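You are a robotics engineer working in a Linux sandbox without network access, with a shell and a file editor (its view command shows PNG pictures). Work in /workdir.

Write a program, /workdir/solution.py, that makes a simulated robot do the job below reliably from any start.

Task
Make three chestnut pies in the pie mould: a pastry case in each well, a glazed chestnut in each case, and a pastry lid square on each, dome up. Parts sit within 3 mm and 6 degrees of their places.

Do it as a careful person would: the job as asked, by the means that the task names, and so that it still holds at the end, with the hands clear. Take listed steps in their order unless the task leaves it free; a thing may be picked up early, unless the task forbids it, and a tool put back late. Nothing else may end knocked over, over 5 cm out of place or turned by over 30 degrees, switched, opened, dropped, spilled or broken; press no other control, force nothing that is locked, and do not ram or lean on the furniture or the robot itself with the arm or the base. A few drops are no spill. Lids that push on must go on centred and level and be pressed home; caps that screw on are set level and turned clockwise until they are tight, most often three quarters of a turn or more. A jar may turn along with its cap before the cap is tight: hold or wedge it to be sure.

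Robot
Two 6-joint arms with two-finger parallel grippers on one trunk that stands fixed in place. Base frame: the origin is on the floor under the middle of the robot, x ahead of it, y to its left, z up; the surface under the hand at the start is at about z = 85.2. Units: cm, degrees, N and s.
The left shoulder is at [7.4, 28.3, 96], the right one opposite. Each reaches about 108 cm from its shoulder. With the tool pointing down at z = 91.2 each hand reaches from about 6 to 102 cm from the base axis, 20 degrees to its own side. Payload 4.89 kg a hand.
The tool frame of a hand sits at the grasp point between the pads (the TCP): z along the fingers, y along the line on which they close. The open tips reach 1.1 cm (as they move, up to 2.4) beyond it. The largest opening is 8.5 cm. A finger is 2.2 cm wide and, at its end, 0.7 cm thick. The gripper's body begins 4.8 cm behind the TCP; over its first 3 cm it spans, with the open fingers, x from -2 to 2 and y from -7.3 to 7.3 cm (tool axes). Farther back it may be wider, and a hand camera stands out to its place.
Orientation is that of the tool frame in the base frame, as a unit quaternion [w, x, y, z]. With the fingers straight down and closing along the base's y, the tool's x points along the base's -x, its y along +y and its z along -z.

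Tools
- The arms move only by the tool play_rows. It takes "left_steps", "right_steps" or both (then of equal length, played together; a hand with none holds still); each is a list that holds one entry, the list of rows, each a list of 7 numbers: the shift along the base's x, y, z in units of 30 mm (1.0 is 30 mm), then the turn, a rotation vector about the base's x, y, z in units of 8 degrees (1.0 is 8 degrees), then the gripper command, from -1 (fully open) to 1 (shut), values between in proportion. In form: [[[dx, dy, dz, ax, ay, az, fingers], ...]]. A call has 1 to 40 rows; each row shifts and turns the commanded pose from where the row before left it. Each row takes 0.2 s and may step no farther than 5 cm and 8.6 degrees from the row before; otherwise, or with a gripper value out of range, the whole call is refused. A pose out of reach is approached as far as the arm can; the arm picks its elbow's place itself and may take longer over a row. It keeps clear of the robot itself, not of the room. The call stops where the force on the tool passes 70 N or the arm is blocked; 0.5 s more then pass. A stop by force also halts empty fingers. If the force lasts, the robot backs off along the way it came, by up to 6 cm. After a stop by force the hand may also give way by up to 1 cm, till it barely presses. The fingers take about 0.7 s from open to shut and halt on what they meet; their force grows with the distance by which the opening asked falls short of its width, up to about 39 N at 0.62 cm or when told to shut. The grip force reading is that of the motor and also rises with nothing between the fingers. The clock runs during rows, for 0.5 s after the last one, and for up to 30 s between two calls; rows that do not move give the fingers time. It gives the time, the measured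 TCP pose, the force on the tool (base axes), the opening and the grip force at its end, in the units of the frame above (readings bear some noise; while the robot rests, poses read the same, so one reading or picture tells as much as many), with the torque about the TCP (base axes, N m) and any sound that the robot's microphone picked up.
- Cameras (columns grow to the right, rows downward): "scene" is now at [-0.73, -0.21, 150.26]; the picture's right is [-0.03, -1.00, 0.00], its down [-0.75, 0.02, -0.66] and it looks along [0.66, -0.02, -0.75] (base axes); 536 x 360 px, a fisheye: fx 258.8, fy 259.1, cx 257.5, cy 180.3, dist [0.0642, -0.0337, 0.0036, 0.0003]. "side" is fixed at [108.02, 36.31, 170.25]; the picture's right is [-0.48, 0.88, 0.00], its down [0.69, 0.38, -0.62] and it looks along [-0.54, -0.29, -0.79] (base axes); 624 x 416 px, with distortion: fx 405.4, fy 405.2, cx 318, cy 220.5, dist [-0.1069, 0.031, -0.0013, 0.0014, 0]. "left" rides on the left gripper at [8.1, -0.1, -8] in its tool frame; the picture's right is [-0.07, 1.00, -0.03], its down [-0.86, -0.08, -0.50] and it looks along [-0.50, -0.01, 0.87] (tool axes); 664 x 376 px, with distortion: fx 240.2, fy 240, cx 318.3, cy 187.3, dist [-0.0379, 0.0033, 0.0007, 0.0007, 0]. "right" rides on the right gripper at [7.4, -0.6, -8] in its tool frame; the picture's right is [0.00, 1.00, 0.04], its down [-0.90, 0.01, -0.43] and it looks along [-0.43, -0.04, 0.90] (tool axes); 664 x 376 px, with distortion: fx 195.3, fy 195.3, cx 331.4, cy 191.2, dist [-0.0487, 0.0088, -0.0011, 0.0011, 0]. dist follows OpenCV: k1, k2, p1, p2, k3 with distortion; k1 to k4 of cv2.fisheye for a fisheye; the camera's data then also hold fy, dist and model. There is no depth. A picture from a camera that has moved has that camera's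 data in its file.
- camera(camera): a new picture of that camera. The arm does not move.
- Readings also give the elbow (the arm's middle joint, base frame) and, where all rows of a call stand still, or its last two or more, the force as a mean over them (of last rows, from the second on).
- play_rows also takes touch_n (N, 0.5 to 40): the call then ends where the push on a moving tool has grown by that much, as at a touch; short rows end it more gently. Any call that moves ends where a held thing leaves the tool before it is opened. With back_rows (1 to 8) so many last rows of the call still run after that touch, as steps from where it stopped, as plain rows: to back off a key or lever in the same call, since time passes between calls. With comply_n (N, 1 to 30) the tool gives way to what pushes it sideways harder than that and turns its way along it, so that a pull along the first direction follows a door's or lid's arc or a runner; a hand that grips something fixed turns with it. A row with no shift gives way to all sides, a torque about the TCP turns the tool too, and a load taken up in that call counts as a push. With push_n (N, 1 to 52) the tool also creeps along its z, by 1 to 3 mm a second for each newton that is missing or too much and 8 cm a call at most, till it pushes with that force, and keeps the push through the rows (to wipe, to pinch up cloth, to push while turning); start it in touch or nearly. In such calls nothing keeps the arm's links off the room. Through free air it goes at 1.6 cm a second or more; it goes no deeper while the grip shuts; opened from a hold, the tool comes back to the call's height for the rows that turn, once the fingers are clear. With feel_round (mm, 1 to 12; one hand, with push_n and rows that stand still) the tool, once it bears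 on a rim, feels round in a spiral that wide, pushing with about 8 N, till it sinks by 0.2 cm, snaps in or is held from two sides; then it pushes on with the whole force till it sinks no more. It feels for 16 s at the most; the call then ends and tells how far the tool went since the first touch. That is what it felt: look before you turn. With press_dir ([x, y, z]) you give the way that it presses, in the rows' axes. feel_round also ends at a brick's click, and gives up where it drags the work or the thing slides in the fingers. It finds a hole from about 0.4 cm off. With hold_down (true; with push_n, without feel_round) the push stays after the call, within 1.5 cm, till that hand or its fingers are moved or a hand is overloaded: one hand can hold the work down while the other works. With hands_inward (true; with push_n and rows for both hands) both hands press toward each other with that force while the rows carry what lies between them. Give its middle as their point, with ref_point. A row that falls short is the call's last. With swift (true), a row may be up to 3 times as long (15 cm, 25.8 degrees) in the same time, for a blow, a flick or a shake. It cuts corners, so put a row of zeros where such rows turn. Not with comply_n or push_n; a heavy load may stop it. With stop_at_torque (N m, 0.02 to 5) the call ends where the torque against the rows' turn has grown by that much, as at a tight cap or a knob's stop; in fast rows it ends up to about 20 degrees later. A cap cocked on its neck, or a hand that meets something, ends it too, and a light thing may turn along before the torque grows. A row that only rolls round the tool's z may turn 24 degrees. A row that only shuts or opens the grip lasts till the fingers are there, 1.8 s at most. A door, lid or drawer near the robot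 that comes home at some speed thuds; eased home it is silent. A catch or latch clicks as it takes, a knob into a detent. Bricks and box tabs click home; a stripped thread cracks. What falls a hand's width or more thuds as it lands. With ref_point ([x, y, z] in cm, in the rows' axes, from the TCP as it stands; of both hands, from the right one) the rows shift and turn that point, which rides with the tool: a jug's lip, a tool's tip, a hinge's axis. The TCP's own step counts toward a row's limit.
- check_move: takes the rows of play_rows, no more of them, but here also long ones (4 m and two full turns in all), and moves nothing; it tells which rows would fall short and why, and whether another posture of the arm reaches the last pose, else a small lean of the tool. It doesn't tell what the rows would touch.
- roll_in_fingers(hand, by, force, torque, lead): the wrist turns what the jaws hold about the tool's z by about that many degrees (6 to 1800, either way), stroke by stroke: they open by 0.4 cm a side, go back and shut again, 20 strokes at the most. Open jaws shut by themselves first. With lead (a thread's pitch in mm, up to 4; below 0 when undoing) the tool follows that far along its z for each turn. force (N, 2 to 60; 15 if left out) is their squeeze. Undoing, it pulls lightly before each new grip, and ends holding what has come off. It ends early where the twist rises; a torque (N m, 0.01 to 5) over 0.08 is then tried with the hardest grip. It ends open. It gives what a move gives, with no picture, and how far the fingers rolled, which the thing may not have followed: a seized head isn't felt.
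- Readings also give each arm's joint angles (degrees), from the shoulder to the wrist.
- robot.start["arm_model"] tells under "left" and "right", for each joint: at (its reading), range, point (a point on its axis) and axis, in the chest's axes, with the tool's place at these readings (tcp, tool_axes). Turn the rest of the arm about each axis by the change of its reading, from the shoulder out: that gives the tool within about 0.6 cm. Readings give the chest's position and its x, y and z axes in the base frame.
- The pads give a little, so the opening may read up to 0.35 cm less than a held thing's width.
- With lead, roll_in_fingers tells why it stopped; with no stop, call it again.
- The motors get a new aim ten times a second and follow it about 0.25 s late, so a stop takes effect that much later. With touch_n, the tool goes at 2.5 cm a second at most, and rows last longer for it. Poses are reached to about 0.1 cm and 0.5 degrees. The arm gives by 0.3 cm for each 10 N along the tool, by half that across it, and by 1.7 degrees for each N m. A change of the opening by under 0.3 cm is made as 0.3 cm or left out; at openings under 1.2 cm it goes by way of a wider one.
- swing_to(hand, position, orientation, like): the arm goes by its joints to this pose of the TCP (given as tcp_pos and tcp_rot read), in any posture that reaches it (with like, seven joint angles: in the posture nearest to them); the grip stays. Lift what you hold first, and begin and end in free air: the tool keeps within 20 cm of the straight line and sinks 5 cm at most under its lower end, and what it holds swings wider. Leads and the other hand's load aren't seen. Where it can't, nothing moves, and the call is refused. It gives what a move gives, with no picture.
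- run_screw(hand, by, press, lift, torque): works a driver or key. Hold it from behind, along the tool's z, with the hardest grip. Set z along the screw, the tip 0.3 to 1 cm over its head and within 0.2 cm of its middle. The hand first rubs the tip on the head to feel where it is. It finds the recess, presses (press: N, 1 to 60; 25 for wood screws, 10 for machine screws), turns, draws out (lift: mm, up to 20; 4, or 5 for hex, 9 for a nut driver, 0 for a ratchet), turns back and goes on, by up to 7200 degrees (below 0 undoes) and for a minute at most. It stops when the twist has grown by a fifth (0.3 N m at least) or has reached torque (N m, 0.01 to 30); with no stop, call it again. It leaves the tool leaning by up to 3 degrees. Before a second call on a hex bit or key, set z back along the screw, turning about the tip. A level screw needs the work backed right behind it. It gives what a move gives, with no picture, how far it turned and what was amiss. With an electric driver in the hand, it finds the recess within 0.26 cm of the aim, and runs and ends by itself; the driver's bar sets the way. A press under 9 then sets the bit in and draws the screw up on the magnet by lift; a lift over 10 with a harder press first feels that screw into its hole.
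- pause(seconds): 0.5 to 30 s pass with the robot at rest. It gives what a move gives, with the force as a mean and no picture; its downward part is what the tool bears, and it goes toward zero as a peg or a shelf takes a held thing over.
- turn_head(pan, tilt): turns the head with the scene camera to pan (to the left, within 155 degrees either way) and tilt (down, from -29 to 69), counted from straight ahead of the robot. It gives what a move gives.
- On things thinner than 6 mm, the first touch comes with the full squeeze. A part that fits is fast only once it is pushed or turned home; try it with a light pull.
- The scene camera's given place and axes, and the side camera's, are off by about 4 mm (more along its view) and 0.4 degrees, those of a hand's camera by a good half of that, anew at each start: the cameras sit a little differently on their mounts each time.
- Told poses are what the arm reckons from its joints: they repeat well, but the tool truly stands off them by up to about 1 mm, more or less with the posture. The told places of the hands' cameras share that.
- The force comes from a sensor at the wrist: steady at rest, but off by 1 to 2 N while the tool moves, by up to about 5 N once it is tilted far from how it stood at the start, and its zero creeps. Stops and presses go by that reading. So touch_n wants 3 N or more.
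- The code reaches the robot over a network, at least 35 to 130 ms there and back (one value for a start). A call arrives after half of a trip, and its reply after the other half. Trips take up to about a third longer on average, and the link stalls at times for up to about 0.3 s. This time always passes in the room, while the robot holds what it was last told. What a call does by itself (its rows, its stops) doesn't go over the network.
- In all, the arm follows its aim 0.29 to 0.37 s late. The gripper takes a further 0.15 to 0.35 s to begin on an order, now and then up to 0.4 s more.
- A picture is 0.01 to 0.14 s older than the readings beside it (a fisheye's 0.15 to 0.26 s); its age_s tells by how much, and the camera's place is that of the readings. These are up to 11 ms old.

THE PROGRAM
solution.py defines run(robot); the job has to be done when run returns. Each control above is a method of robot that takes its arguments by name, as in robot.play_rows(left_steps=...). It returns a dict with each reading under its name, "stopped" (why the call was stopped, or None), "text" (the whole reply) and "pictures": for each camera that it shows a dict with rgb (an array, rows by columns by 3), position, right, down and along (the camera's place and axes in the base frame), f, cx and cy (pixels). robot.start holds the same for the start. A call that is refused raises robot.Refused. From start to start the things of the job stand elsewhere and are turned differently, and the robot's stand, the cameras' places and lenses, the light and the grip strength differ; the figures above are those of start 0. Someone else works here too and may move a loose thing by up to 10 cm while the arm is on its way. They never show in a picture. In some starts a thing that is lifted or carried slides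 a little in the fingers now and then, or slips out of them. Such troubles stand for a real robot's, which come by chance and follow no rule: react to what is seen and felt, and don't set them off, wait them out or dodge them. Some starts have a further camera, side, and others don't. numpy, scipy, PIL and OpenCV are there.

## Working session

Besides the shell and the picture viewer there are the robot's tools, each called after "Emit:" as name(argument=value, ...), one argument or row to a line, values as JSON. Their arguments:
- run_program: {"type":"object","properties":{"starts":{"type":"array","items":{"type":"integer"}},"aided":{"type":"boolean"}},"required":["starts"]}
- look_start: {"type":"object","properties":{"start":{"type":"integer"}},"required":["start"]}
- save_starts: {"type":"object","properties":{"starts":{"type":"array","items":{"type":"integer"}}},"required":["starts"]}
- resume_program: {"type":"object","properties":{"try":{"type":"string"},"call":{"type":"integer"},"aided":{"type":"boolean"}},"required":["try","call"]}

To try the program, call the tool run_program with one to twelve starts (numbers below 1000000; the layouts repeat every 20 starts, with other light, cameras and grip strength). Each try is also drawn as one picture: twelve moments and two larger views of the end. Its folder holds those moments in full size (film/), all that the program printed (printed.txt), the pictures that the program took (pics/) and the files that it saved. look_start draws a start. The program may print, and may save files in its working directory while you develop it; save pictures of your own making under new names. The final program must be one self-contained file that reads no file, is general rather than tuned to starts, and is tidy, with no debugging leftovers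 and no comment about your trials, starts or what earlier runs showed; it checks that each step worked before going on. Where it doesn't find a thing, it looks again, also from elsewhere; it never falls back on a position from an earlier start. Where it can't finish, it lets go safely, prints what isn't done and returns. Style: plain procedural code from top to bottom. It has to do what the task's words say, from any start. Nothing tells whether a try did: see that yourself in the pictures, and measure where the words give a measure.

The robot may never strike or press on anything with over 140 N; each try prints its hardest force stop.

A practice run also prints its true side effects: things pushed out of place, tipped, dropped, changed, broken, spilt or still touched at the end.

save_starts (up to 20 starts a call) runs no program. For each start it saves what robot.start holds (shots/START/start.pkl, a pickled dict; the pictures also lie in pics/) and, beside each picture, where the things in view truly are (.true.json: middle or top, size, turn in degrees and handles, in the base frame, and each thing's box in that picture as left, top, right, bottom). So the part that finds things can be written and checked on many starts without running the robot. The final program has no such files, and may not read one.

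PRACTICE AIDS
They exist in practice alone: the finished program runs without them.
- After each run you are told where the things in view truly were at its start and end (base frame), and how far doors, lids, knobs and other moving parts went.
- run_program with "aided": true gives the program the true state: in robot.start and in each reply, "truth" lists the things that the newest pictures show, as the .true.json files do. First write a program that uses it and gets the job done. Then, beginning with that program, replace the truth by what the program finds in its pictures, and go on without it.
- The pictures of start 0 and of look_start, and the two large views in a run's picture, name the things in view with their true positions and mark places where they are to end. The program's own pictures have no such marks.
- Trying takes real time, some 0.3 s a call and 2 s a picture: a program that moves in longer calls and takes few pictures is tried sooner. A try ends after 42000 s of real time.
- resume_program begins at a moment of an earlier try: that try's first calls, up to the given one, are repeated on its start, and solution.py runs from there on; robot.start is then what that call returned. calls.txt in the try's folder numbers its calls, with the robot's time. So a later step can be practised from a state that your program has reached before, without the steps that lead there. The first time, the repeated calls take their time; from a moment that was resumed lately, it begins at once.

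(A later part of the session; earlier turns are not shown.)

```bash
cd /workdir && cmp dev/main.py solution.py && echo same; wc -l solution.py; ls; ls dev; sed -n 1,80p dev/chk.py
```

```text
same
1199 solution.py
data
dev
pics
runs
shots
solution.py
start0
v
aid.py
base.py
cam.py
chk.py
col.py
dbg.py
dent.py
ds.py
e1.py
e10.py
e11.py
e2.py
e3.py
e4.py
e40.py
e41.py
e42.py
e43.py
e44.py
e5.py
e50.py
e6.py
e7.py
e8.py
e9.py
ed.py
ev.py
ev2.py
faults.py
main.py
main_v1.py
main_v10.py
main_v2.py
main_v3.py
main_v4.py
main_v5.py
main_v6.py
main_v7.py
main_v8.py
main_v9.py
mk.sh
mkf.sh
mkres.sh
old
opt.py
reach.py
res.py
shape.json
shape_0.0.json
shape_0.7.json
shape_0.85.json
shape_1.0.json
shape_2.0.json
shape_3.0.json
shape_old.json
shp.py
t1.py
t10.py
t11.py
t12.py
t13.py
t14.py
t15.py
t16.py
t17.py
t18.py
t19.py
t2.py
t20.py
t21.py
t22.py
t23.py
t24.py
t25.py
t26.py
t27.py
t28.py
t29.py
t3.py
t30.py
t31.py
t32.py
t33.py
t34.py
t35.py
t36.py
t37.py
t38.py
t39.py
t4.py
t40.py
t41.py
t42.py
t43.py
t44.py
t45.py
t46.py
t47.py
t48.py
t49.py
t5.py
t50.py
t51.py
t52.py
t53.py
t54.py
t55.py
t56.py
t57.py
t58.py
t6.py
t7.py
t8.py
t9.py
vis.py
import sys, numpy as np
# line: start mx my yaw, then x y for case, chestnut, lid three times
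for l in sys.stdin:
    v=list(map(float,l.split()))
    if not v: continue
    m=np.array(v[1:3]); P=np.array(v[4:]).reshape(9,2)-m
    def err(yaw):
        a=np.radians(yaw); W=np.outer((-8.2,0,8.2),(np.cos(a),np.sin(a)))
        return np.linalg.norm(P[:,None]-W,axis=2).min(1)
    e=min((err(v[3]+d) for d in np.linspace(-.5,.5,11)),key=lambda e:(e**2).sum()).reshape(3,3).T
    print(int(v[0]),*['%s %s'%(k,' '.join('%.2f'%x for x in r)) for k,r in zip(('case','nut','lid'),e)],'max %.2f'%e.max())
```

```bash
cd /workdir && sed -n 1,420p solution.py
```

```text
"""Make three chestnut pies in the pie mould: the cases, then the chestnuts, then the lids.

Poses are 4 x 4 matrices in the base frame (cm, degrees); a thing's origin is the middle of its
underside. Things are spotted by colour and measured by fitting their shape to the picture's edges.
"""
from itertools import product
from types import SimpleNamespace as Record

import cv2
import numpy as np
from numpy.linalg import inv, norm
from scipy.ndimage import binary_propagation, convolve1d
from scipy.spatial.transform import Rotation


# ---------------------------------------------------------------- geometry

def frame(shift=(0, 0, 0), turn=(0, 0, 0)):
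    pose = np.eye(4)
    pose[:3, :3] = Rotation.from_rotvec(turn, degrees=True).as_matrix()
    pose[:3, 3] = shift
    return pose


def spin(yaw):
    return frame(turn=(0, 0, yaw))


def raised(pose, by):
    return frame((0, 0, by)) @ pose


def turn_of(pose):
    return Rotation.from_matrix(pose[:3, :3]).as_rotvec(degrees=True)


def yaw_of(pose):
    return np.degrees(np.arctan2(pose[1, 0] - pose[0, 1], pose[0, 0] + pose[1, 1]))


def tilt_of(pose):
    return np.degrees(np.arccos(np.clip(pose[2, 2], -1, 1)))


def levelled(pose):
    return frame(pose[:3, 3]) @ spin(yaw_of(pose))


def apart(a, b):
    """Distance between two poses as seen from above."""
    return norm(a[:2, 3] - b[:2, 3])


def wrap(angle, period=360):
    return (angle + period / 2) % period - period / 2


def placed(pose, points):
    return np.asarray(points, float) @ pose[:3, :3].T + pose[:3, 3]


def moved(pose, shape):
    return [(placed(pose, points), tint) for points, tint in shape]


def ring(half_x, half_y, corner, z):
    """Points round a level rectangle with rounded corners."""
    angle = np.radians(np.arange(4)[:, None] * 90 + np.linspace(0, 90, 7))
    x = np.array([[1], [-1], [-1], [1]]) * (half_x - corner) + corner * np.cos(angle)
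    y = np.array([[1], [1], [-1], [-1]]) * (half_y - corner) + corner * np.sin(angle)
    return np.c_[x.ravel(), y.ravel(), np.full(x.size, z)]


def squares(*levels):
    """A body of rounded squares, each given as half width, corner radius and height."""
    return np.vstack([ring(half, half, corner, z) for half, corner, z in levels])


SLICES = -1.37, -1.25, -.94, -.5, .03, .61, 1.11, 1.43


def skin(places, angles):
    """Points on a chestnut, at these places along y (toward its tip) and at these angles round y."""
    angle, y = np.meshgrid(np.radians(angles), places)
    half = np.interp(y, SLICES, (.56, 1, 1.35, 1.5, 1.45, 1.18, .79, .33))
    points = np.dstack([half * np.cos(angle), y, .83 * half * np.sin(angle)])
    return np.maximum(placed(frame((0, 0, .82), (0, 9, 0)), points), (-np.inf, -np.inf, 0))


# ---------------------------------------------------------------- the things and the robot

# A shape is a list of convex bodies, each with the tint that sets it off from what is around it.
# The first is the thing's outline, the others are marks within it.
DARK, WARM, RED, PALE, ANY = range(5)
WELL_PITCH, MOULD_TOP, CASE_HEIGHT = 8.2, 2.2, 2.9
RIM = (2.79, .84, 2.4), (2.8, .84, 2.81), (2.71, .74, CASE_HEIGHT)
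MOUTH = squares((2.25, .64, CASE_HEIGHT)), DARK
SLIT = (.63, -.1, 1.8), (1.51, -.1, 1.62), (1.51, .1, 1.62), (.63, .1, 1.8)
SLITS = [(placed(spin(yaw), SLIT), DARK) for yaw in (45, 135, 225, 315)]
LID = squares((2.67, .9, 0), (2.82, .9, .32), (2.8, .8, .64), (1.45, .8, 1.42), (.65, .5, 1.78))
CROWN, CROWN_RADIUS = (-.08, -.27, 1.55), .91
LEAD = (.5, .2, 0)  # a chestnut rocks to one side as it lands, so it is let go this far to the other
SHAPES = {
    'mould': [(ring(12.47, 4.29, .8, MOULD_TOP), ANY)],
    'well': [(squares((2.71, .81, MOULD_TOP)), DARK)],
    'dish': [(squares((6.9, 6.89, 1.7)), ANY)],
    'case': [(squares((2.04, .58, 0), *RIM), WARM), MOUTH],
    'seated case': [(squares((2.64, .6, 1.8), *RIM), PALE), MOUTH],
    'lid': [(LID, WARM), *SLITS],
    'seated lid': [(LID, PALE), *SLITS],
    'chestnut': [(np.vstack(skin(SLICES, range(0, 360, 15))), RED)],
}

# wide, shut: the openings for going round a part and for holding it.
# Heights on the part: waist, where it is widest; grip, of the fingertips.
# Heights over the counter: seat and carry, of its underside; floor, the lowest for the fingertips.
# hover: how far over its seat it is let go, so that the hand doesn't jolt what lies under it.
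# good: the misfit under which it is left as it lies.
# patch: how clearly its colour must stand out; yaws: the turns from which fits set out.
PARTS = {
    'case': Record(width=5.6, wide=6.6, shut=5.25, waist=2.6, grip=1.9, seat=.4, carry=5, floor=2.3,
                   hover=0, good=.16, patch=.5, yaws=(0, 30, 60)),
    'chestnut': Record(width=2.9, wide=3.6, shut=2.65, waist=.8, grip=.6, seat=.8, carry=4.8, floor=3.42,
                       hover=0, good=.12, patch=.58, yaws=range(0, 360, 45)),
    'lid': Record(width=5.6, wide=6.6, shut=5.25, waist=.32, grip=.02, seat=3.3, carry=5.9, floor=3.38,
                  hover=.28, good=.18, patch=.5, yaws=(0, 30, 60)),
}
LEEWAY, FAIR, TOLERANCE, UPRIGHT = .07, .23, .3, 25
COUNTER_GUESS = 85.2

SIDE = {'left': 1, 'right': -1}
DOWN = np.diag([-1.0, 1, -1, 1])
OPEN, REACH, OUT_OF_REACH = 8.5, 81, 1000
QUARTERS = (0, 90, 180, 270)
LEANS = range(-25, 26, 5)


def body_of(kind, pose=np.eye(4)):
    return placed(pose, SHAPES[kind][0][0])


def tip(gap):
    """How far the fingertips reach beyond the TCP at this opening."""
    return np.sqrt(5.75 ** 2 - (gap / 2 - .55) ** 2) - 3.27


def fingertips(tool, gap):
    return placed(tool, [(x, side * (gap / 2 + y), tip(gap))
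                         for side in (-1, 1) for x in (-1.1, 0, 1.1) for y in (0, .7)])


def posture(hand, tool):
    """The arm's stretch, the wrist's twist and height, and the direction in which the arm points."""
    wrist = tool[:3, 3] - 24.2 * tool[:3, 2] - (6, 42 * SIDE[hand], 96)
    heading = np.arctan2(wrist[1], wrist[0]) + SIDE[hand] * np.arcsin(min(1, 13.4 / norm(wrist[:2])))
    outward = np.array([np.cos(heading), np.sin(heading), 0])
    link = np.cross(tool[:3, 2], (-outward[1], outward[0], 0))
    wrist -= 10 * link / norm(link)
    return Record(stretch=np.hypot(wrist @ outward, wrist[2]), height=wrist[2], outward=outward,
                  twist=abs(wrap(yaw_of(tool @ DOWN) - np.degrees(heading))))


def effort(hand, tool):
    arm = posture(hand, raised(tool, 3.5))
    barred = arm.stretch > REACH or arm.twist > 140 or arm.height < 6 or abs(yaw_of(tool @ DOWN)) > 165
    return OUT_OF_REACH * barred + .3 * max(0, arm.stretch - 72, 22 - arm.stretch) + (arm.twist / 100) ** 2


# ---------------------------------------------------------------- pictures

def project(shot, points):
    seen = placed(inv(shot.eye), points)
    x, y = (seen[..., axis] / np.maximum(seen[..., 2], 1e-3) for axis in (0, 1))
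    lens, k, r2 = shot.lens, shot.lens['dist'], x * x + y * y
    if lens.get('model') == 'fisheye':
        r = np.sqrt(r2) + 1e-9
        gain = np.arctan(r) * np.polyval([*k[3::-1], 1], np.arctan(r) ** 2) / r
        u, v = x * gain, y * gain
    else:
        gain = np.polyval([k[4], k[1], k[0], 1], np.minimum(r2, 6))
        u = x * gain + (r2 < 6) * (2 * k[2] * x * y + k[3] * (r2 + 2 * x * x))
        v = y * gain + (r2 < 6) * (2 * k[3] * x * y + k[2] * (r2 + 2 * y * y))
    return np.stack([lens['f'] * u + lens['cx'], lens['fy'] * v + lens['cy']], -1).astype(np.float32)


def sample(image, pixels):
    return cv2.remap(image, pixels.astype(np.float32), None, cv2.INTER_LINEAR)


def hide(shot, points):
    """Leave what lies behind this convex body out of all measurements."""
    pixels = np.clip(project(shot, points), -3000, 3000).round().astype(np.int32)
    cv2.fillConvexPoly(shot.free, cv2.convexHull(pixels), 0)


def without(shot, bodies):
    """A copy of the shot with these bodies, and a little around them, hidden."""
    view = Record(**{**vars(shot), 'free': shot.free.copy()})
    for body in bodies:
        hide(view, body + .08 * (body - body.mean(0)))
    return view


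def hide_gripper(shot, tool, gap):
    pad = 1.25, [(-.12, .12), (.85, .12), (1.55, -.6), (1.55, -4.4), (-.12, -4.4)]
    links = 2.1, [(.3, -3.8), (2.4, -3.6), (4, -6), (3, -9), (-2.5, -9)]
    for side in (-1, 1):
        for half, corners in (pad, links):
            hide(shot, placed(tool, [(x, side * (gap / 2 + y), tip(gap) + z)
                                     for x in (-half, half) for y, z in corners]))
    hide(shot, placed(tool, np.vstack([ring(2.2, 5, 1, -4.8), ring(3.9, 4.5, 3, -7.8)])))


def develop(picture):
    """A map for each tint, counted from the bright counter's colour."""
    eye = np.eye(4)
    eye[:3] = np.transpose([picture[key] for key in ('right', 'down', 'along', 'position')])
    rgb = cv2.GaussianBlur(np.asarray(picture['rgb'], np.float32), (0, 0), .6)
    maps = np.log(rgb + 12) @ np.float32([[-1, -1, -1], [3, 0, -3], [3, -4, 1], [3.2, .2, -2.8]]).T / 3
    unclipped = maps[rgb.max(2) < 245]
    maps -= np.median(unclipped[unclipped[:, DARK] <= np.percentile(unclipped[:, DARK], 30)], 0)
    return Record(eye=eye, lens=picture, rgb=rgb, maps=cv2.split(maps), free=np.ones(rgb.shape[:2], np.float32))


# ---------------------------------------------------------------- measuring

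WIDE = (1, .8, .6, .45, .3, .22, .16, .16)
NARROW = WIDE[3:]


def edges(shot, body, tint, window):
    """For points round the body's outline, find the picture's edge within window cm across it."""
    rim = cv2.convexHull(project(shot, body), returnPoints=False)[:, 0]
    loop = body[np.r_[rim, rim[0]]]
    run = np.r_[0, np.cumsum(norm(np.diff(project(shot, loop), axis=0), axis=1))]
    length = norm(np.diff(loop, axis=0), axis=1).sum()
    stations = np.linspace(0, run[-1], int(np.clip(6 * length, 4, 30 + 1.8 * length)), endpoint=False)
    points = np.transpose([np.interp(stations, run, column) for column in loop.T])
    pixels = project(shot, points)
    along = np.roll(pixels, -1, 0) - np.roll(pixels, 1, 0)
    normal = along[:, ::-1] * (1, -1) / (norm(along, axis=1)[:, None] + 1e-9)
    normal *= np.sign(np.sum(normal * (pixels - pixels.mean(0))))
    slope = np.sum((project(shot, points[:, None] + .05 * np.eye(3)) - pixels[:, None]) * normal[:, None], 2) / .05

    span = np.clip(window * norm(slope, axis=1), 1.6, 24)
    steps = np.arange(-int(2 * span.max()) - 4, int(2 * span.max()) + 5) / 2
    lines = pixels[:, None] + steps[:, None] * normal[:, None]
    free = sample(shot.free, lines) > .99
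    colour, tinted = (convolve1d(sample(image, lines), (.25, .5, .25), 0, mode='wrap')
                      for image in (shot.rgb, shot.maps[DARK if tint == ANY else tint]))
    drop = (tinted[:, 1:-5] - tinted[:, 5:-1]) * (free[:, 1:-5] & free[:, 5:-1]) / .08
    if tint == ANY:
        drop = abs(drop)

    # The tint tells which edge is meant; the plain colours, which blur evenly, tell where it lies.
    change = colour[:, :-4] - colour[:, 4:]
    steep = norm(change - .85 * (tint in (WARM, RED, PALE)) * change.mean(2, keepdims=True), axis=2)
    before, here, after, steps = steep[:, :-2], steep[:, 1:-1], steep[:, 2:], steps[3:-3]
    offside = (steps / span[:, None]) ** 2
    merit = np.sqrt(np.clip(drop, 0, 4)) * (here >= before) * (here > after) * (1 - offside / 1.5) * (offside < 1)
    pick = np.arange(len(points)), merit.argmax(1)
    miss = steps[pick[1]] + np.clip((after - before)[pick] / (4 * (2 * here - before - after)[pick] + 1e-9), -.25, .25)
    weight = np.clip(1.5 * drop[pick] - .3, 0, 1) * (merit[pick] > 0) * np.clip(1 - (miss / span) ** 2, 0, 1) ** 2
    return Record(points=points, slope=slope, miss=miss, weight=weight, seen=free[:, free.shape[1] // 2 + 3])


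def faces(shot, mark):
    """Whether a flat mark is turned toward the camera."""
    normal = np.cross(mark[len(mark) // 4] - mark[0], mark[len(mark) // 2] - mark[0])
    view = shot.eye[:3, 3] - mark.mean(0)
    return normal @ view > .4 * norm(normal) * norm(view)


def fit(shots, shape, guess, slack, windows=WIDE):
    """Move the shape from the guess onto the edges in the shots.

    slack tells how far it is likely to shift along and turn about its own axes; six more numbers
    let the camera shift and turn on its mount as well. outer and inner are the shares of the
    outline and of the marks that found an edge, seen is the share of the outline in view.
    """
    slack = np.asarray(slack) + 1e-4
    change, pose, eyes = np.zeros(len(slack)), guess, [shot.eye for shot in shots]
    for window in windows:
        stiffness, pull = np.diag(slack ** -2), -change / slack ** 2
        tally = np.zeros((len(shape), 3))
        for shot in shots:
            movers = [(1, pose), (-1, shot.eye)][:len(slack) // 6]
            for index, (body, tint) in enumerate(moved(pose, shape)):
                if tint == DARK and not faces(shot, body):
                    continue
                edge = edges(shot, body, tint, window)
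                effect = np.hstack([sign * lever @ mover[:3, :3] for sign, mover in movers for lever in
                                    (edge.slope, np.radians(np.cross(edge.points - mover[:3, 3], edge.slope)))])
                weight = edge.weight / (12 * window) ** 2
                stiffness += effect.T @ (effect * weight[:, None])
                pull += effect.T @ (edge.miss * weight)
                tally[index] += edge.weight[edge.seen].sum(), edge.seen.sum(), len(edge.seen)
        change += np.linalg.solve(stiffness, pull)
        pose = guess @ frame(change[:3], change[3:6])
        mount = frame(change[6:9], change[9:]) if len(slack) > 6 else np.eye(4)
        for shot, eye in zip(shots, eyes):
            shot.eye = eye @ mount
    outline, marks = tally[0], tally[1:].sum(0)
    outer = outline[0] / max(1, outline[1])
    inner = marks[0] / max(1, marks[1]) if marks[2] else outer * (1 if len(shape) == 1 else .8)
    return Record(pose=pose, mount=mount, outer=outer, inner=inner, seen=outline[1] / outline[2])


def quality(found):
    return found.outer + found.inner


def sure(found):
    return found.outer > .45 and found.inner > .6 and found.seen > .6


def grain(shot, chestnut):
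    """How clearly the stripes run toward the tip, if a chestnut lies so; its outline hardly tells."""
    points = placed(chestnut, skin(np.linspace(-.9, .9, 19), range(0, 181, 3)))
    outward, view = points - placed(chestnut, (0, -.3, .6)), shot.eye[:3, 3] - points
    pixels = project(shot, points)
    facing = np.sum(outward * view, 2) > .55 * norm(outward, axis=2) * norm(view, axis=2)
    stripes = np.sign(convolve1d(sample(shot.maps[DARK], pixels), (1, 1, -4, 1, 1)))
    stripes *= facing & (sample(shot.free, pixels) > .99)
    return np.sum(stripes.sum(0) ** 2 / np.maximum(1, abs(stripes).sum(0))) / max(1, abs(stripes).sum())


def best_fit(shot, kind, shape, guess, slack):
    """Fit a part whose turn is unknown."""
    return max((fit([shot], shape, guess @ spin(yaw), slack) for yaw in PARTS[kind].yaws),
               key=lambda found: quality(found) + (2 * grain(shot, found.pose) if kind == 'chestnut' else 0))


# ---------------------------------------------------------------- spotting

CELL = .25


def top_view(shot, middle, radius, z):
    """The picture's maps laid out on the level plane at height z."""
    steps = np.arange(-radius, radius + CELL / 2, CELL)
    grid = np.stack(np.broadcast_arrays(middle[0] + steps, middle[1] + steps[:, None], z), -1)
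    pixels = project(shot, grid)
    return grid, [sample(layer * shot.free, pixels) for layer in shot.maps]


def band_mean(image, inner, outer):
    steps = np.arange(-round(outer / CELL), round(outer / CELL) + 1) * CELL
    distance = np.hypot(steps, steps[:, None])
    kernel = ((distance >= inner) & (distance <= outer)).astype(np.float32)
    return cv2.filter2D(image, -1, kernel / kernel.sum())


def peaks(score, least, spacing, most):
    tops = np.argwhere((score >= cv2.dilate(score, np.ones((5, 5)))) & (score > least))
    found = []
    for cell in tops[np.argsort(-score[tuple(tops.T)])][:200]:
        if all(norm(cell - other) * CELL > spacing for other in found):
            found.append(tuple(cell))
    return found[:most]


def patches(shot, kind, around, radius, z):
    """A level grid near a pose, and how clearly each cell is amid a patch of the part's colour and size."""
    grid, maps = top_view(shot, around[:2, 3], radius + 6, z)
    mask, width = np.clip((maps[SHAPES[kind][0][1]] - .09) / .08, 0, 1), PARTS[kind].width
    score = band_mean(mask, 0, .43 * width) - band_mean(mask, .62 * width, .88 * width)
    return grid, score * (norm(grid[..., :2] - around[:2, 3], axis=2) < radius)


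def spot_parts(shot, kind, around, radius, slack):
    """Fit the part, right side up, to each of its patches near a pose; the best fit comes first."""
    part, shape, middle = PARTS[kind], SHAPES[kind], around[:3, 3]
    grid, score = patches(shot, kind, around, radius, middle[2] + body_of(kind)[:, 2].mean())
    found = [best_fit(shot, kind, shape, frame([*grid[cell][:2], middle[2]]), slack)
             for cell in peaks(score, part.patch, part.width / 2, 12)]
    return sorted(found, key=quality, reverse=True)


def hide_surroundings(shot, tint, known):
    """The shot without the known bodies and without stretches of the tint that run out of view."""
    view = without(shot, known)
    tinted = shot.maps[tint] * view.free > .1
    border = cv2.erode(shot.free, np.ones((3, 3)), borderValue=0) == 0
    view.free[binary_propagation(border & tinted, mask=tinted)] = 0
    return view


def spot_stray(shots, kind, around, radius):
    """The middle of the clearest patch of the part's colour that the shots agree on, just above a pose."""
    best, middle = .25, None
    for rise in np.arange(.5, 5, .5):
        grids, scores = zip(*(patches(shot, kind, around, radius, around[2, 3] + rise) for shot in shots))
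        score = np.mean(scores, 0) - .02 * abs(rise - 2)
        if score.max() > best:
            best, middle = score.max(), frame(grids[0].reshape(-1, 3)[score.argmax()])
    return middle


def spot_mould(shot, shape, around, radius, slack):
    """Find three dark or pastry-coloured wells in a row and fit the mould to them."""
    middle = around[:3, 3]
    grid, maps = top_view(shot, middle, radius + 13, middle[2] + MOULD_TOP)
    well = -1
    for layer in (maps[DARK], 2 * maps[WARM]):
        border = band_mean(layer, 3.3, 4)
        unevenness = np.sqrt(abs(band_mean(layer ** 2, 3.3, 4) - border ** 2))
        well = np.maximum(well, band_mean(layer, 0, 2.2) - border - unevenness)
    yaws, rows = np.arange(0, 180, 4), []
    for yaw in yaws:
        shift = spin(yaw)[:2, 0] * WELL_PITCH / CELL
        rows.append(np.min([cv2.warpAffine(well, np.c_[np.eye(2), k * shift], well.shape) for k in (-1, 0, 1)], 0))
    rows = np.dstack(rows)
    found = [fit([shot], shape, frame([*grid[cell][:2], middle[2]]) @ spin(yaws[rows[cell].argmax()] + half), slack)
             for cell in peaks(rows.max(2), .05, 2, 4) for half in (0, 180)]
    return max((f for f in found if f.inner > .5 and quality(f) > 1.05), key=quality, default=None)


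def spot_dish(shot, chestnut, counter):
    """The middle of the dish that this chestnut lies in, if it lies in one."""
```

```bash
cd /workdir && sed -n 420,820p solution.py
```

```text
    """The middle of the dish that this chestnut lies in, if it lies in one."""
    grid, maps = top_view(shot, chestnut[:3, 3], 14, counter + 1.7)
    score = band_mean(np.minimum(np.hypot(*np.gradient(maps[DARK])), .06), 6.7, 7.05)
    score[norm(grid[..., :2] - chestnut[:2, 3], axis=2) > 5.8] = 0
    fits = [fit([shot], SHAPES['dish'], frame([*grid[cell][:2], counter]), (1, 1, 0, 0, 0, 0), (.5, .4, .4))
            for cell in peaks(score, 0, 1, 30)]
    found = max(fits, key=quality, default=None)
    return found.pose if found and found.outer > .72 else None


# ---------------------------------------------------------------- moving

def attempt(job, action, *arguments):
    """Carry out an action; if something goes wrong, say what and give None."""
    try:
        return action(job, *arguments)
    except (RuntimeError, job.robot.Refused) as trouble:
        print('trouble:', trouble)
        return None


def reading(job, name):
    return job.readings[f'{job.hand}_{name}']


def tool(job):
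    pose = frame(reading(job, 'tcp_pos'))
    pose[:3, :3] = Rotation.from_quat(np.roll(reading(job, 'tcp_rot'), -1)).as_matrix()
    return pose


def counter(job):
    return job.counters.get(job.hand, job.mould[2, 3])


def split(pose):
    """A tool pose as position, yaw and lean; the arm moves along straight lines in these."""
    yaw = yaw_of(pose @ DOWN)
    return np.r_[pose[:3, 3], yaw, turn_of(pose @ DOWN @ spin(-yaw))]


def join(values):
    return frame(values[:3], values[4:]) @ spin(values[3]) @ DOWN


def play(job, steps, **options):
    """Play steps (shift and turn) with the working hand; gives the reason for a stop, or None."""
    rows = [[*map(float, step / np.repeat((3, 8), 3)), 1 - 2 * float(job.gap) / OPEN] for step in steps]
    for first in range(0, len(rows), 40):
        reply = job.robot.play_rows(**{job.hand + '_steps': [rows[first:first + 40]]}, **options)
        job.readings.update(reply)
        if reply['stopped']:
            job.aim = tool(job)
            if 'left the tool' in reply['stopped']:
                job.left_at = frame(-2.5 * np.mean(steps, 0)[:3]) @ job.aim
            return reply['stopped']
    return None


def grip(job, gap):
    """Set the opening and wait until the fingers are at rest; on soft pastry they may spring back once."""
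    job.gap, before = gap, np.inf
    for _ in range(10):
        stop = play(job, np.zeros((1, 6)))
        if not stop and abs(reading(job, 'finger_gap') - before) < .05:
            return
        before = reading(job, 'finger_gap')


def move(job, goal, pace=4, feel=False):
    """Ease to the goal at up to pace cm a row; with feel, a touch ends the move. Gives the distance left."""
    for _ in range(3):
        start, way = split(job.aim), split(goal) - split(job.aim)
        count = int(1 + 1.55 * max(norm(way[:3]) / pace, (abs(way[3]) + norm(way[4:])) / 8.2))
        path = [job.aim]
        for t in np.arange(1, count + 1) / count:
            pose = join(start + way * (3 * t ** 2 - 2 * t ** 3))
            arm = posture(job.hand, pose)
            pose[:3, 3] -= 1.1 * max(0, arm.stretch - REACH) * arm.outward
            path.append(pose)
        steps = [np.r_[(b - a)[:3, 3], turn_of(b @ inv(a))] for a, b in zip(path, path[1:])]
        stop = play(job, steps, **({'touch_n': 4} if feel else {}))
        if stop and 'left the tool' not in stop:
            if not feel:
                raise RuntimeError(stop)
            break
        error = inv(path[-1]) @ tool(job)
        if not stop and norm(error[:3, 3]) < .4 and norm(turn_of(error)) < 2:
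            job.aim = join(.7 * split(path[-1]) + .3 * split(tool(job)))
            break
        job.aim = tool(job)
    return norm((tool(job) - goal)[:3, 3])


def above(job, pose, height=8.5):
    """The pose, raised to this height over the counter if it is lower."""
    return raised(pose, max(0, counter(job) + height - pose[2, 3]))


def on_counter(job, pose):
    return frame([*pose[:2, 3], counter(job)]) @ spin(yaw_of(pose))


def travel(job, goal, gap=None):
    """Go to the goal by way of a height that is clear of everything, setting the opening up there."""
    if above(job, job.aim)[2, 3] > job.aim[2, 3] + .2:
        move(job, above(job, job.aim), pace=2)
    job.gap = gap or job.gap
    move(job, above(job, goal))
    if goal[2, 3] < above(job, goal)[2, 3]:
        move(job, goal, pace=2)


def park(job):
    if not job.parked:
        move(job, above(job, job.aim, 20))
        travel(job, frame((40, 58 * SIDE[job.hand], counter(job) + 31)) @ DOWN, OPEN)
        job.parked = True


def use(job, hand):
    """Work with this hand from now on, the other one being out of the way."""
    if hand != job.hand:
        park(job)
        job.hand = hand
        job.aim, job.gap = tool(job), OPEN
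    job.parked = False


# ---------------------------------------------------------------- planning

def seat(job, well, kind=None, follow=.5):
    """Where a part belongs; one that goes in or on a case follows that share of the case's offset."""
    place = np.array([WELL_PITCH * (well - 1), 0, PARTS[kind].seat if kind else 0])
    if kind in ('chestnut', 'lid'):
        place[:2] += follow * (job.wells[well]['case'][:2, 3] - place[:2])
    return job.mould @ frame(place)


def misfit(job, kind, well, pose):
    """How far a part is off the middle of its well or of its case; 6 degrees count as 0.3 cm."""
    turn = 0 if kind == 'chestnut' else abs(wrap(yaw_of(pose) - yaw_of(job.mould), 90))
    return max(turn / 20, *(apart(pose, seat(job, well, kind, follow)) for follow in (0, 1)))


def open_wells(job, kind):
    return [well for well, content in enumerate(job.wells) if len(content) == list(PARTS).index(kind)]


def over_mould(job, pose):
    return (abs((inv(job.mould) @ pose)[:2, 3]) < (13, 4.8)).all()


def hand_on(height, gap, lean):
    """The tool in a thing's frame, with the fingertips at this height, leaning about their closing line."""
    height = max(height, 1.1 * np.sin(np.radians(abs(lean))))
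    return frame((0, 0, height), (0, lean, 0)) @ frame((0, 0, tip(gap))) @ DOWN


def easiest(job, places, height, gap):
    """The tool on one of these places, leaning as little as the arm's reach allows."""
    hands = [(place @ hand_on(height, gap, lean), abs(lean)) for place in places for lean in LEANS]
    return min(hands, key=lambda hand: effort(job.hand, hand[0]) + hand[1])[0]


def in_mould(job):
    return [body_of(kind, job.mould @ pose) for content in job.wells for kind, pose in content.items()]


def obstacles(job, others):
    """The outlines and tops of these bodies, of the mould and of what is in it."""
    return [(cv2.convexHull(body[:, :2].astype(np.float32)), body[:, 2].max())
            for body in [*others, body_of('mould', job.mould), *in_mould(job)]]


def crowding(hand, gap, outlines):
    """How deep the open fingers would reach into the obstacles, a margin included."""
    backs = placed(hand, [(x, side * (gap / 2 + y), tip(gap) - z)
                          for side in (-1, 1) for x in (-1.1, 0, 1.1) for y, z in ((.7, 0), (1.4, .7))]).tolist()
    return sum(max([0] + [cv2.pointPolygonTest(outline, (x, y), True) + .3 for x, y, z in backs if z < top])
               for outline, top in outlines)


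def best_put(job, hand, kind, hold, wells):
    """Cost, well and quarter turn for setting a part down; from beside the mould the camera sees most."""
    return min((effort(hand, raised(seat(job, well), max(2, PARTS[kind].seat)) @ spin(yaw) @ hold)
                + (0 if yaw % 180 else 4) + .4 * rank, well, yaw)
               for rank, well in enumerate(wells) for yaw in QUARTERS)


def plan(job, hand, kind, pose, wells, others=()):
    """The easiest way for this hand to take the part to one of the wells, shunning grips that failed."""
    part, outlines, options = PARTS[kind], obstacles(job, others), []
    wells = sorted(wells, key=lambda well: -apart(seat(job, well), pose))
    for lean in LEANS:
        hold = hand_on(part.grip, part.shut, lean)
        put, well, _ = best_put(job, hand, kind, hold, wells)
        for yaw in range(0, 360, 15) if kind == 'chestnut' else QUARTERS:
            take = pose @ spin(yaw) @ hold
            cost = put + effort(hand, take) + .8 * abs(lean) + 10 * abs(take[2, 1])
            cost += 25 * crowding(take, part.wide, outlines) + 12 * (kind == 'chestnut' and yaw % 180 != 90)
            cost += 15 * failures_of(job, take)
            options.append(Record(cost=cost, hand=hand, pose=pose, yaw=yaw, hold=hold, well=well))
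    return min(options, key=lambda option: option.cost)


def failures_of(job, hand):
    return sum(apart(hand, failed) < 1.5 and abs(hand[:3, 1] @ failed[:3, 1]) > .93 for failed in job.failed_grips)


# ---------------------------------------------------------------- looking

def snap(job):
    shot = develop(job.robot.camera(camera=job.hand)['pictures'][job.hand])
    shot.eye = shot.eye @ job.mounts[job.hand]
    hide_gripper(shot, tool(job), reading(job, 'finger_gap'))
    return shot


def look(job, target, height, yaws=None, roll=0, slant=.27):
    """Take a picture from above the target, with the first of the yaws that needs the least lean."""
    outward = posture(job.hand, levelled(target) @ DOWN).outward
    yaws = yaws or [np.degrees(np.arctan2(outward[1], outward[0])) + roll]
    views = [frame(target[:3, 3], lean * np.array([outward[1], -outward[0], 0])) @ spin(yaw)
             @ frame((8 - slant * height, 0, height - 8)) @ DOWN for lean in range(0, 44, 4) for yaw in yaws]
    view = next((view for view in views if effort(job.hand, view) < OUT_OF_REACH), views[-len(yaws)])
    travel(job, view, OPEN if job.taken_at is None else None)
    return snap(job)


def overviews(job):
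    """Pictures of the whole workplace: from the head, then from one hand position after another."""
    park(job)
    yield develop(job.robot.camera(camera='scene')['pictures']['scene'])
    for x, y in ((40, 45), (70, 45), (70, 10), (40, 10), (40, -25), (70, -25)):
        use(job, 'left' if y > 0 else 'right')
        yield look(job, frame((x, y, counter(job))), 42)


def mould_shape(job, but=None):
    """The mould as it looks with what has been put into it."""
    shape = list(SHAPES['mould'])
    for well, content in enumerate(job.wells):
        if well == but:
            continue
        if 'lid' in content:
            (lid, _), *slits = moved(content['lid'], SHAPES['seated lid'])
            shape += [(np.vstack([lid, placed(content['case'], SHAPES['seated case'][0][0])]), PALE), *slits]
        elif 'case' in content:
            shape += moved(content['case'], SHAPES['seated case'])
        else:
            shape += moved(inv(job.mould) @ seat(job, well), SHAPES['well'])
    return shape


def track_mould(job, shot, but=None):
    """Bring the mould's pose up to date; False if the shot doesn't show it where it was."""
    found = fit([shot], mould_shape(job, but), job.mould, (.3, .3, .1, 0, 0, .5), NARROW)
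    there = quality(found) > 1.12 and apart(found.pose, job.mould) < .3
    if there:
        job.mould = raised(found.pose, (job.mould - found.pose)[2, 3])
    return there


def follow_mould(job):
    """Find the mould near where it was; gives the shot that shows it."""
    for height, roll in ((28, 0), (38, 0), (38, -60), (38, 60)):
        shot = look(job, job.mould, height, roll=roll)
        found = spot_mould(shot, mould_shape(job), job.mould, 14, (2, 2, job.hand not in job.counters, 0, 0, 10))
        if found:
            same_way = abs(wrap(yaw_of(found.pose) - yaw_of(job.mould))) < 90
            job.mould = found.pose @ spin(0 if same_way else 180)
            return shot
    job.mould_seen = False
    raise RuntimeError('the mould is not where it was')


def find_mould(job):
    for shot in job.mould_search:
        found = spot_mould(shot, mould_shape(job), job.mould, 50, (2, 2, 1, 0, 0, 10))
        if found:
            job.mould, job.mould_seen = found.pose, True
            return


def calibrate(job):
    """Learn how the hand's camera sits from views of the mould, and the counter's height by a touch on it."""
    shots = [follow_mould(job)]
    shots += [look(job, job.mould, height, roll=roll) for height, roll in ((22, -80), (17, 0), (22, 80))]
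    found = fit(shots, mould_shape(job), job.mould, (2, 2, 1, 0, 0, 10, .3, .3, .3, .25, .25, .25))
    if any(quality(fit([shot], mould_shape(job), found.pose, np.zeros(6), [.16])) < 1.05 for shot in shots):
        raise RuntimeError('the views of the mould do not agree')
    job.mould, gap = found.pose, 6.8
    astride = easiest(job, [seat(job, well) @ spin(yaw) for well in range(3) for yaw in QUARTERS], MOULD_TOP, gap)
    travel(job, raised(astride, 3), gap)
    move(job, raised(astride, .7), pace=.5, feel=True)
    left = move(job, raised(astride, -1.1), pace=.1, feel=True)
    error = fingertips(tool(job), gap)[:, 2].min() - MOULD_TOP - job.mould[2, 3]
    if left < .25 or error > .8:
        raise RuntimeError('the fingers did not meet the mould where it was seen')
    job.mould = raised(job.mould, error)
    job.counters[job.hand] = job.mould[2, 3]
    job.mounts[job.hand] = job.mounts[job.hand] @ found.mount @ inv(shots[2].eye) @ raised(shots[2].eye, error)


def loose_slack(kind):
    return (2, 2, .5, 0, 0, 40) if kind == 'chestnut' else (2, 2, .8, 10, 10, 40)


def settled(pose):
    return levelled(pose) if tilt_of(pose) < 3 else pose


def loose_parts(job, kind, shot, around):
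    """Name and pose of the upright parts in the shot that have yet to go into the mould."""
    near = [(name, settled(found.pose)) for name in list(PARTS)[list(PARTS).index(kind):]
            for found in spot_parts(shot, name, around, 14, loose_slack(name))
            if sure(found) and tilt_of(found.pose) < UPRIGHT]
    done = [job.mould @ content[kind] for content in job.wells if kind in content]
    return [(name, pose) for name, pose in near if all(apart(pose, other) > 2 for other in done)]


def neighbours(near, pose):
    return [body_of(name, other) for name, other in near if apart(other, pose) > 2]


# ---------------------------------------------------------------- taking and placing

def holding(job):
    """Whether the fingers hold something; in doubt they are given time, then closed a little more."""
    for closer in (0, .3):
        if reading(job, 'finger_force') < .5:
            grip(job, job.gap - closer)
    return reading(job, 'finger_force') >= .5


def close_on(job, kind, hand):
    """Go down round the part and take hold of it."""
    part = PARTS[kind]
    grip(job, part.wide)
    if move(job, hand @ frame((0, 0, -1.7)), pace=.7, feel=True) > .35 or move(job, hand, pace=.25, feel=True) > .35:
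        job.failed_grips.append(hand)
        raise RuntimeError(f'the fingers met something on the way to a {kind}')
    grip(job, part.shut)
    if kind == 'chestnut' and reading(job, 'finger_force') < 4:
        grip(job, part.shut - .3)
    if not holding(job):
        job.failed_grips.append(hand)
        let_go(job, kind)
        raise RuntimeError(f'the fingers found no {kind}')


def let_go(job, kind):
    grip(job, PARTS[kind].wide)
    job.taken_at = None
    move(job, job.aim @ frame((0, 0, -2.5)), pace=1)


def put_back(job, kind):
    """Set the held part down where it was taken, or on whatever it meets on the way down."""
    if job.taken_at is not None and holding(job):
        attempt(job, travel, above(job, job.taken_at, 10))
        move(job, raised(job.aim, (job.taken_at - job.aim)[2, 3]), pace=.3, feel=True)
        job.left_at = job.aim
        let_go(job, kind)
    elif job.taken_at is not None:
        print(f'trouble: a {kind} slipped out of the fingers')
    job.taken_at = None


def draw_inward(job, chestnut, dish):
    """Shift a chestnut away from the dish's wall, with the fingers closing along the wall."""
    part, outward = PARTS['chestnut'], (chestnut - dish)[:3, 3] * (1, 1, 0) / apart(chestnut, dish)
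    along = frame(chestnut[:3, 3] - .5 * outward) @ spin(np.degrees(np.arctan2(outward[1], outward[0])))
    hand = easiest(job, [along, along @ spin(180)], part.grip + .1, part.shut)
    if failures_of(job, hand) > 1:
        return False
    close_on(job, 'chestnut', hand)
    move(job, frame(-(apart(chestnut, dish) - 2.2) * outward + (0, 0, .1)) @ job.aim, pace=.5, feel=True)
    let_go(job, 'chestnut')
    return True


def pick(job, kind, way, shot):
    """Look again from just above the part and take it; False if it has to be looked for anew."""
    hand = way.pose @ spin(way.yaw) @ way.hold
    travel(job, above(job, raised(hand, 2.4), 6.6))
    close = snap(job)
    found = fit([shot, close], SHAPES[kind], way.pose, loose_slack(kind))
    if not sure(found) or not sure(fit([close], SHAPES[kind], found.pose, np.zeros(6), [.25])):
        return False
    hand = settled(found.pose) @ spin(way.yaw) @ way.hold
    dish = spot_dish(shot, found.pose, counter(job)) if kind == 'chestnut' else None
    if dish is not None and norm((fingertips(hand, PARTS[kind].wide) - dish[:3, 3])[:, :2], axis=1).max() > 5.8:
        if draw_inward(job, found.pose, dish):
            return False
    close_on(job, kind, hand)
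    job.taken_at = job.left_at = hand
    if kind != 'chestnut' and tilt_of(found.pose) < 3 and not over_mould(job, found.pose):
        job.cleared.append(levelled(found.pose))
    return True
```

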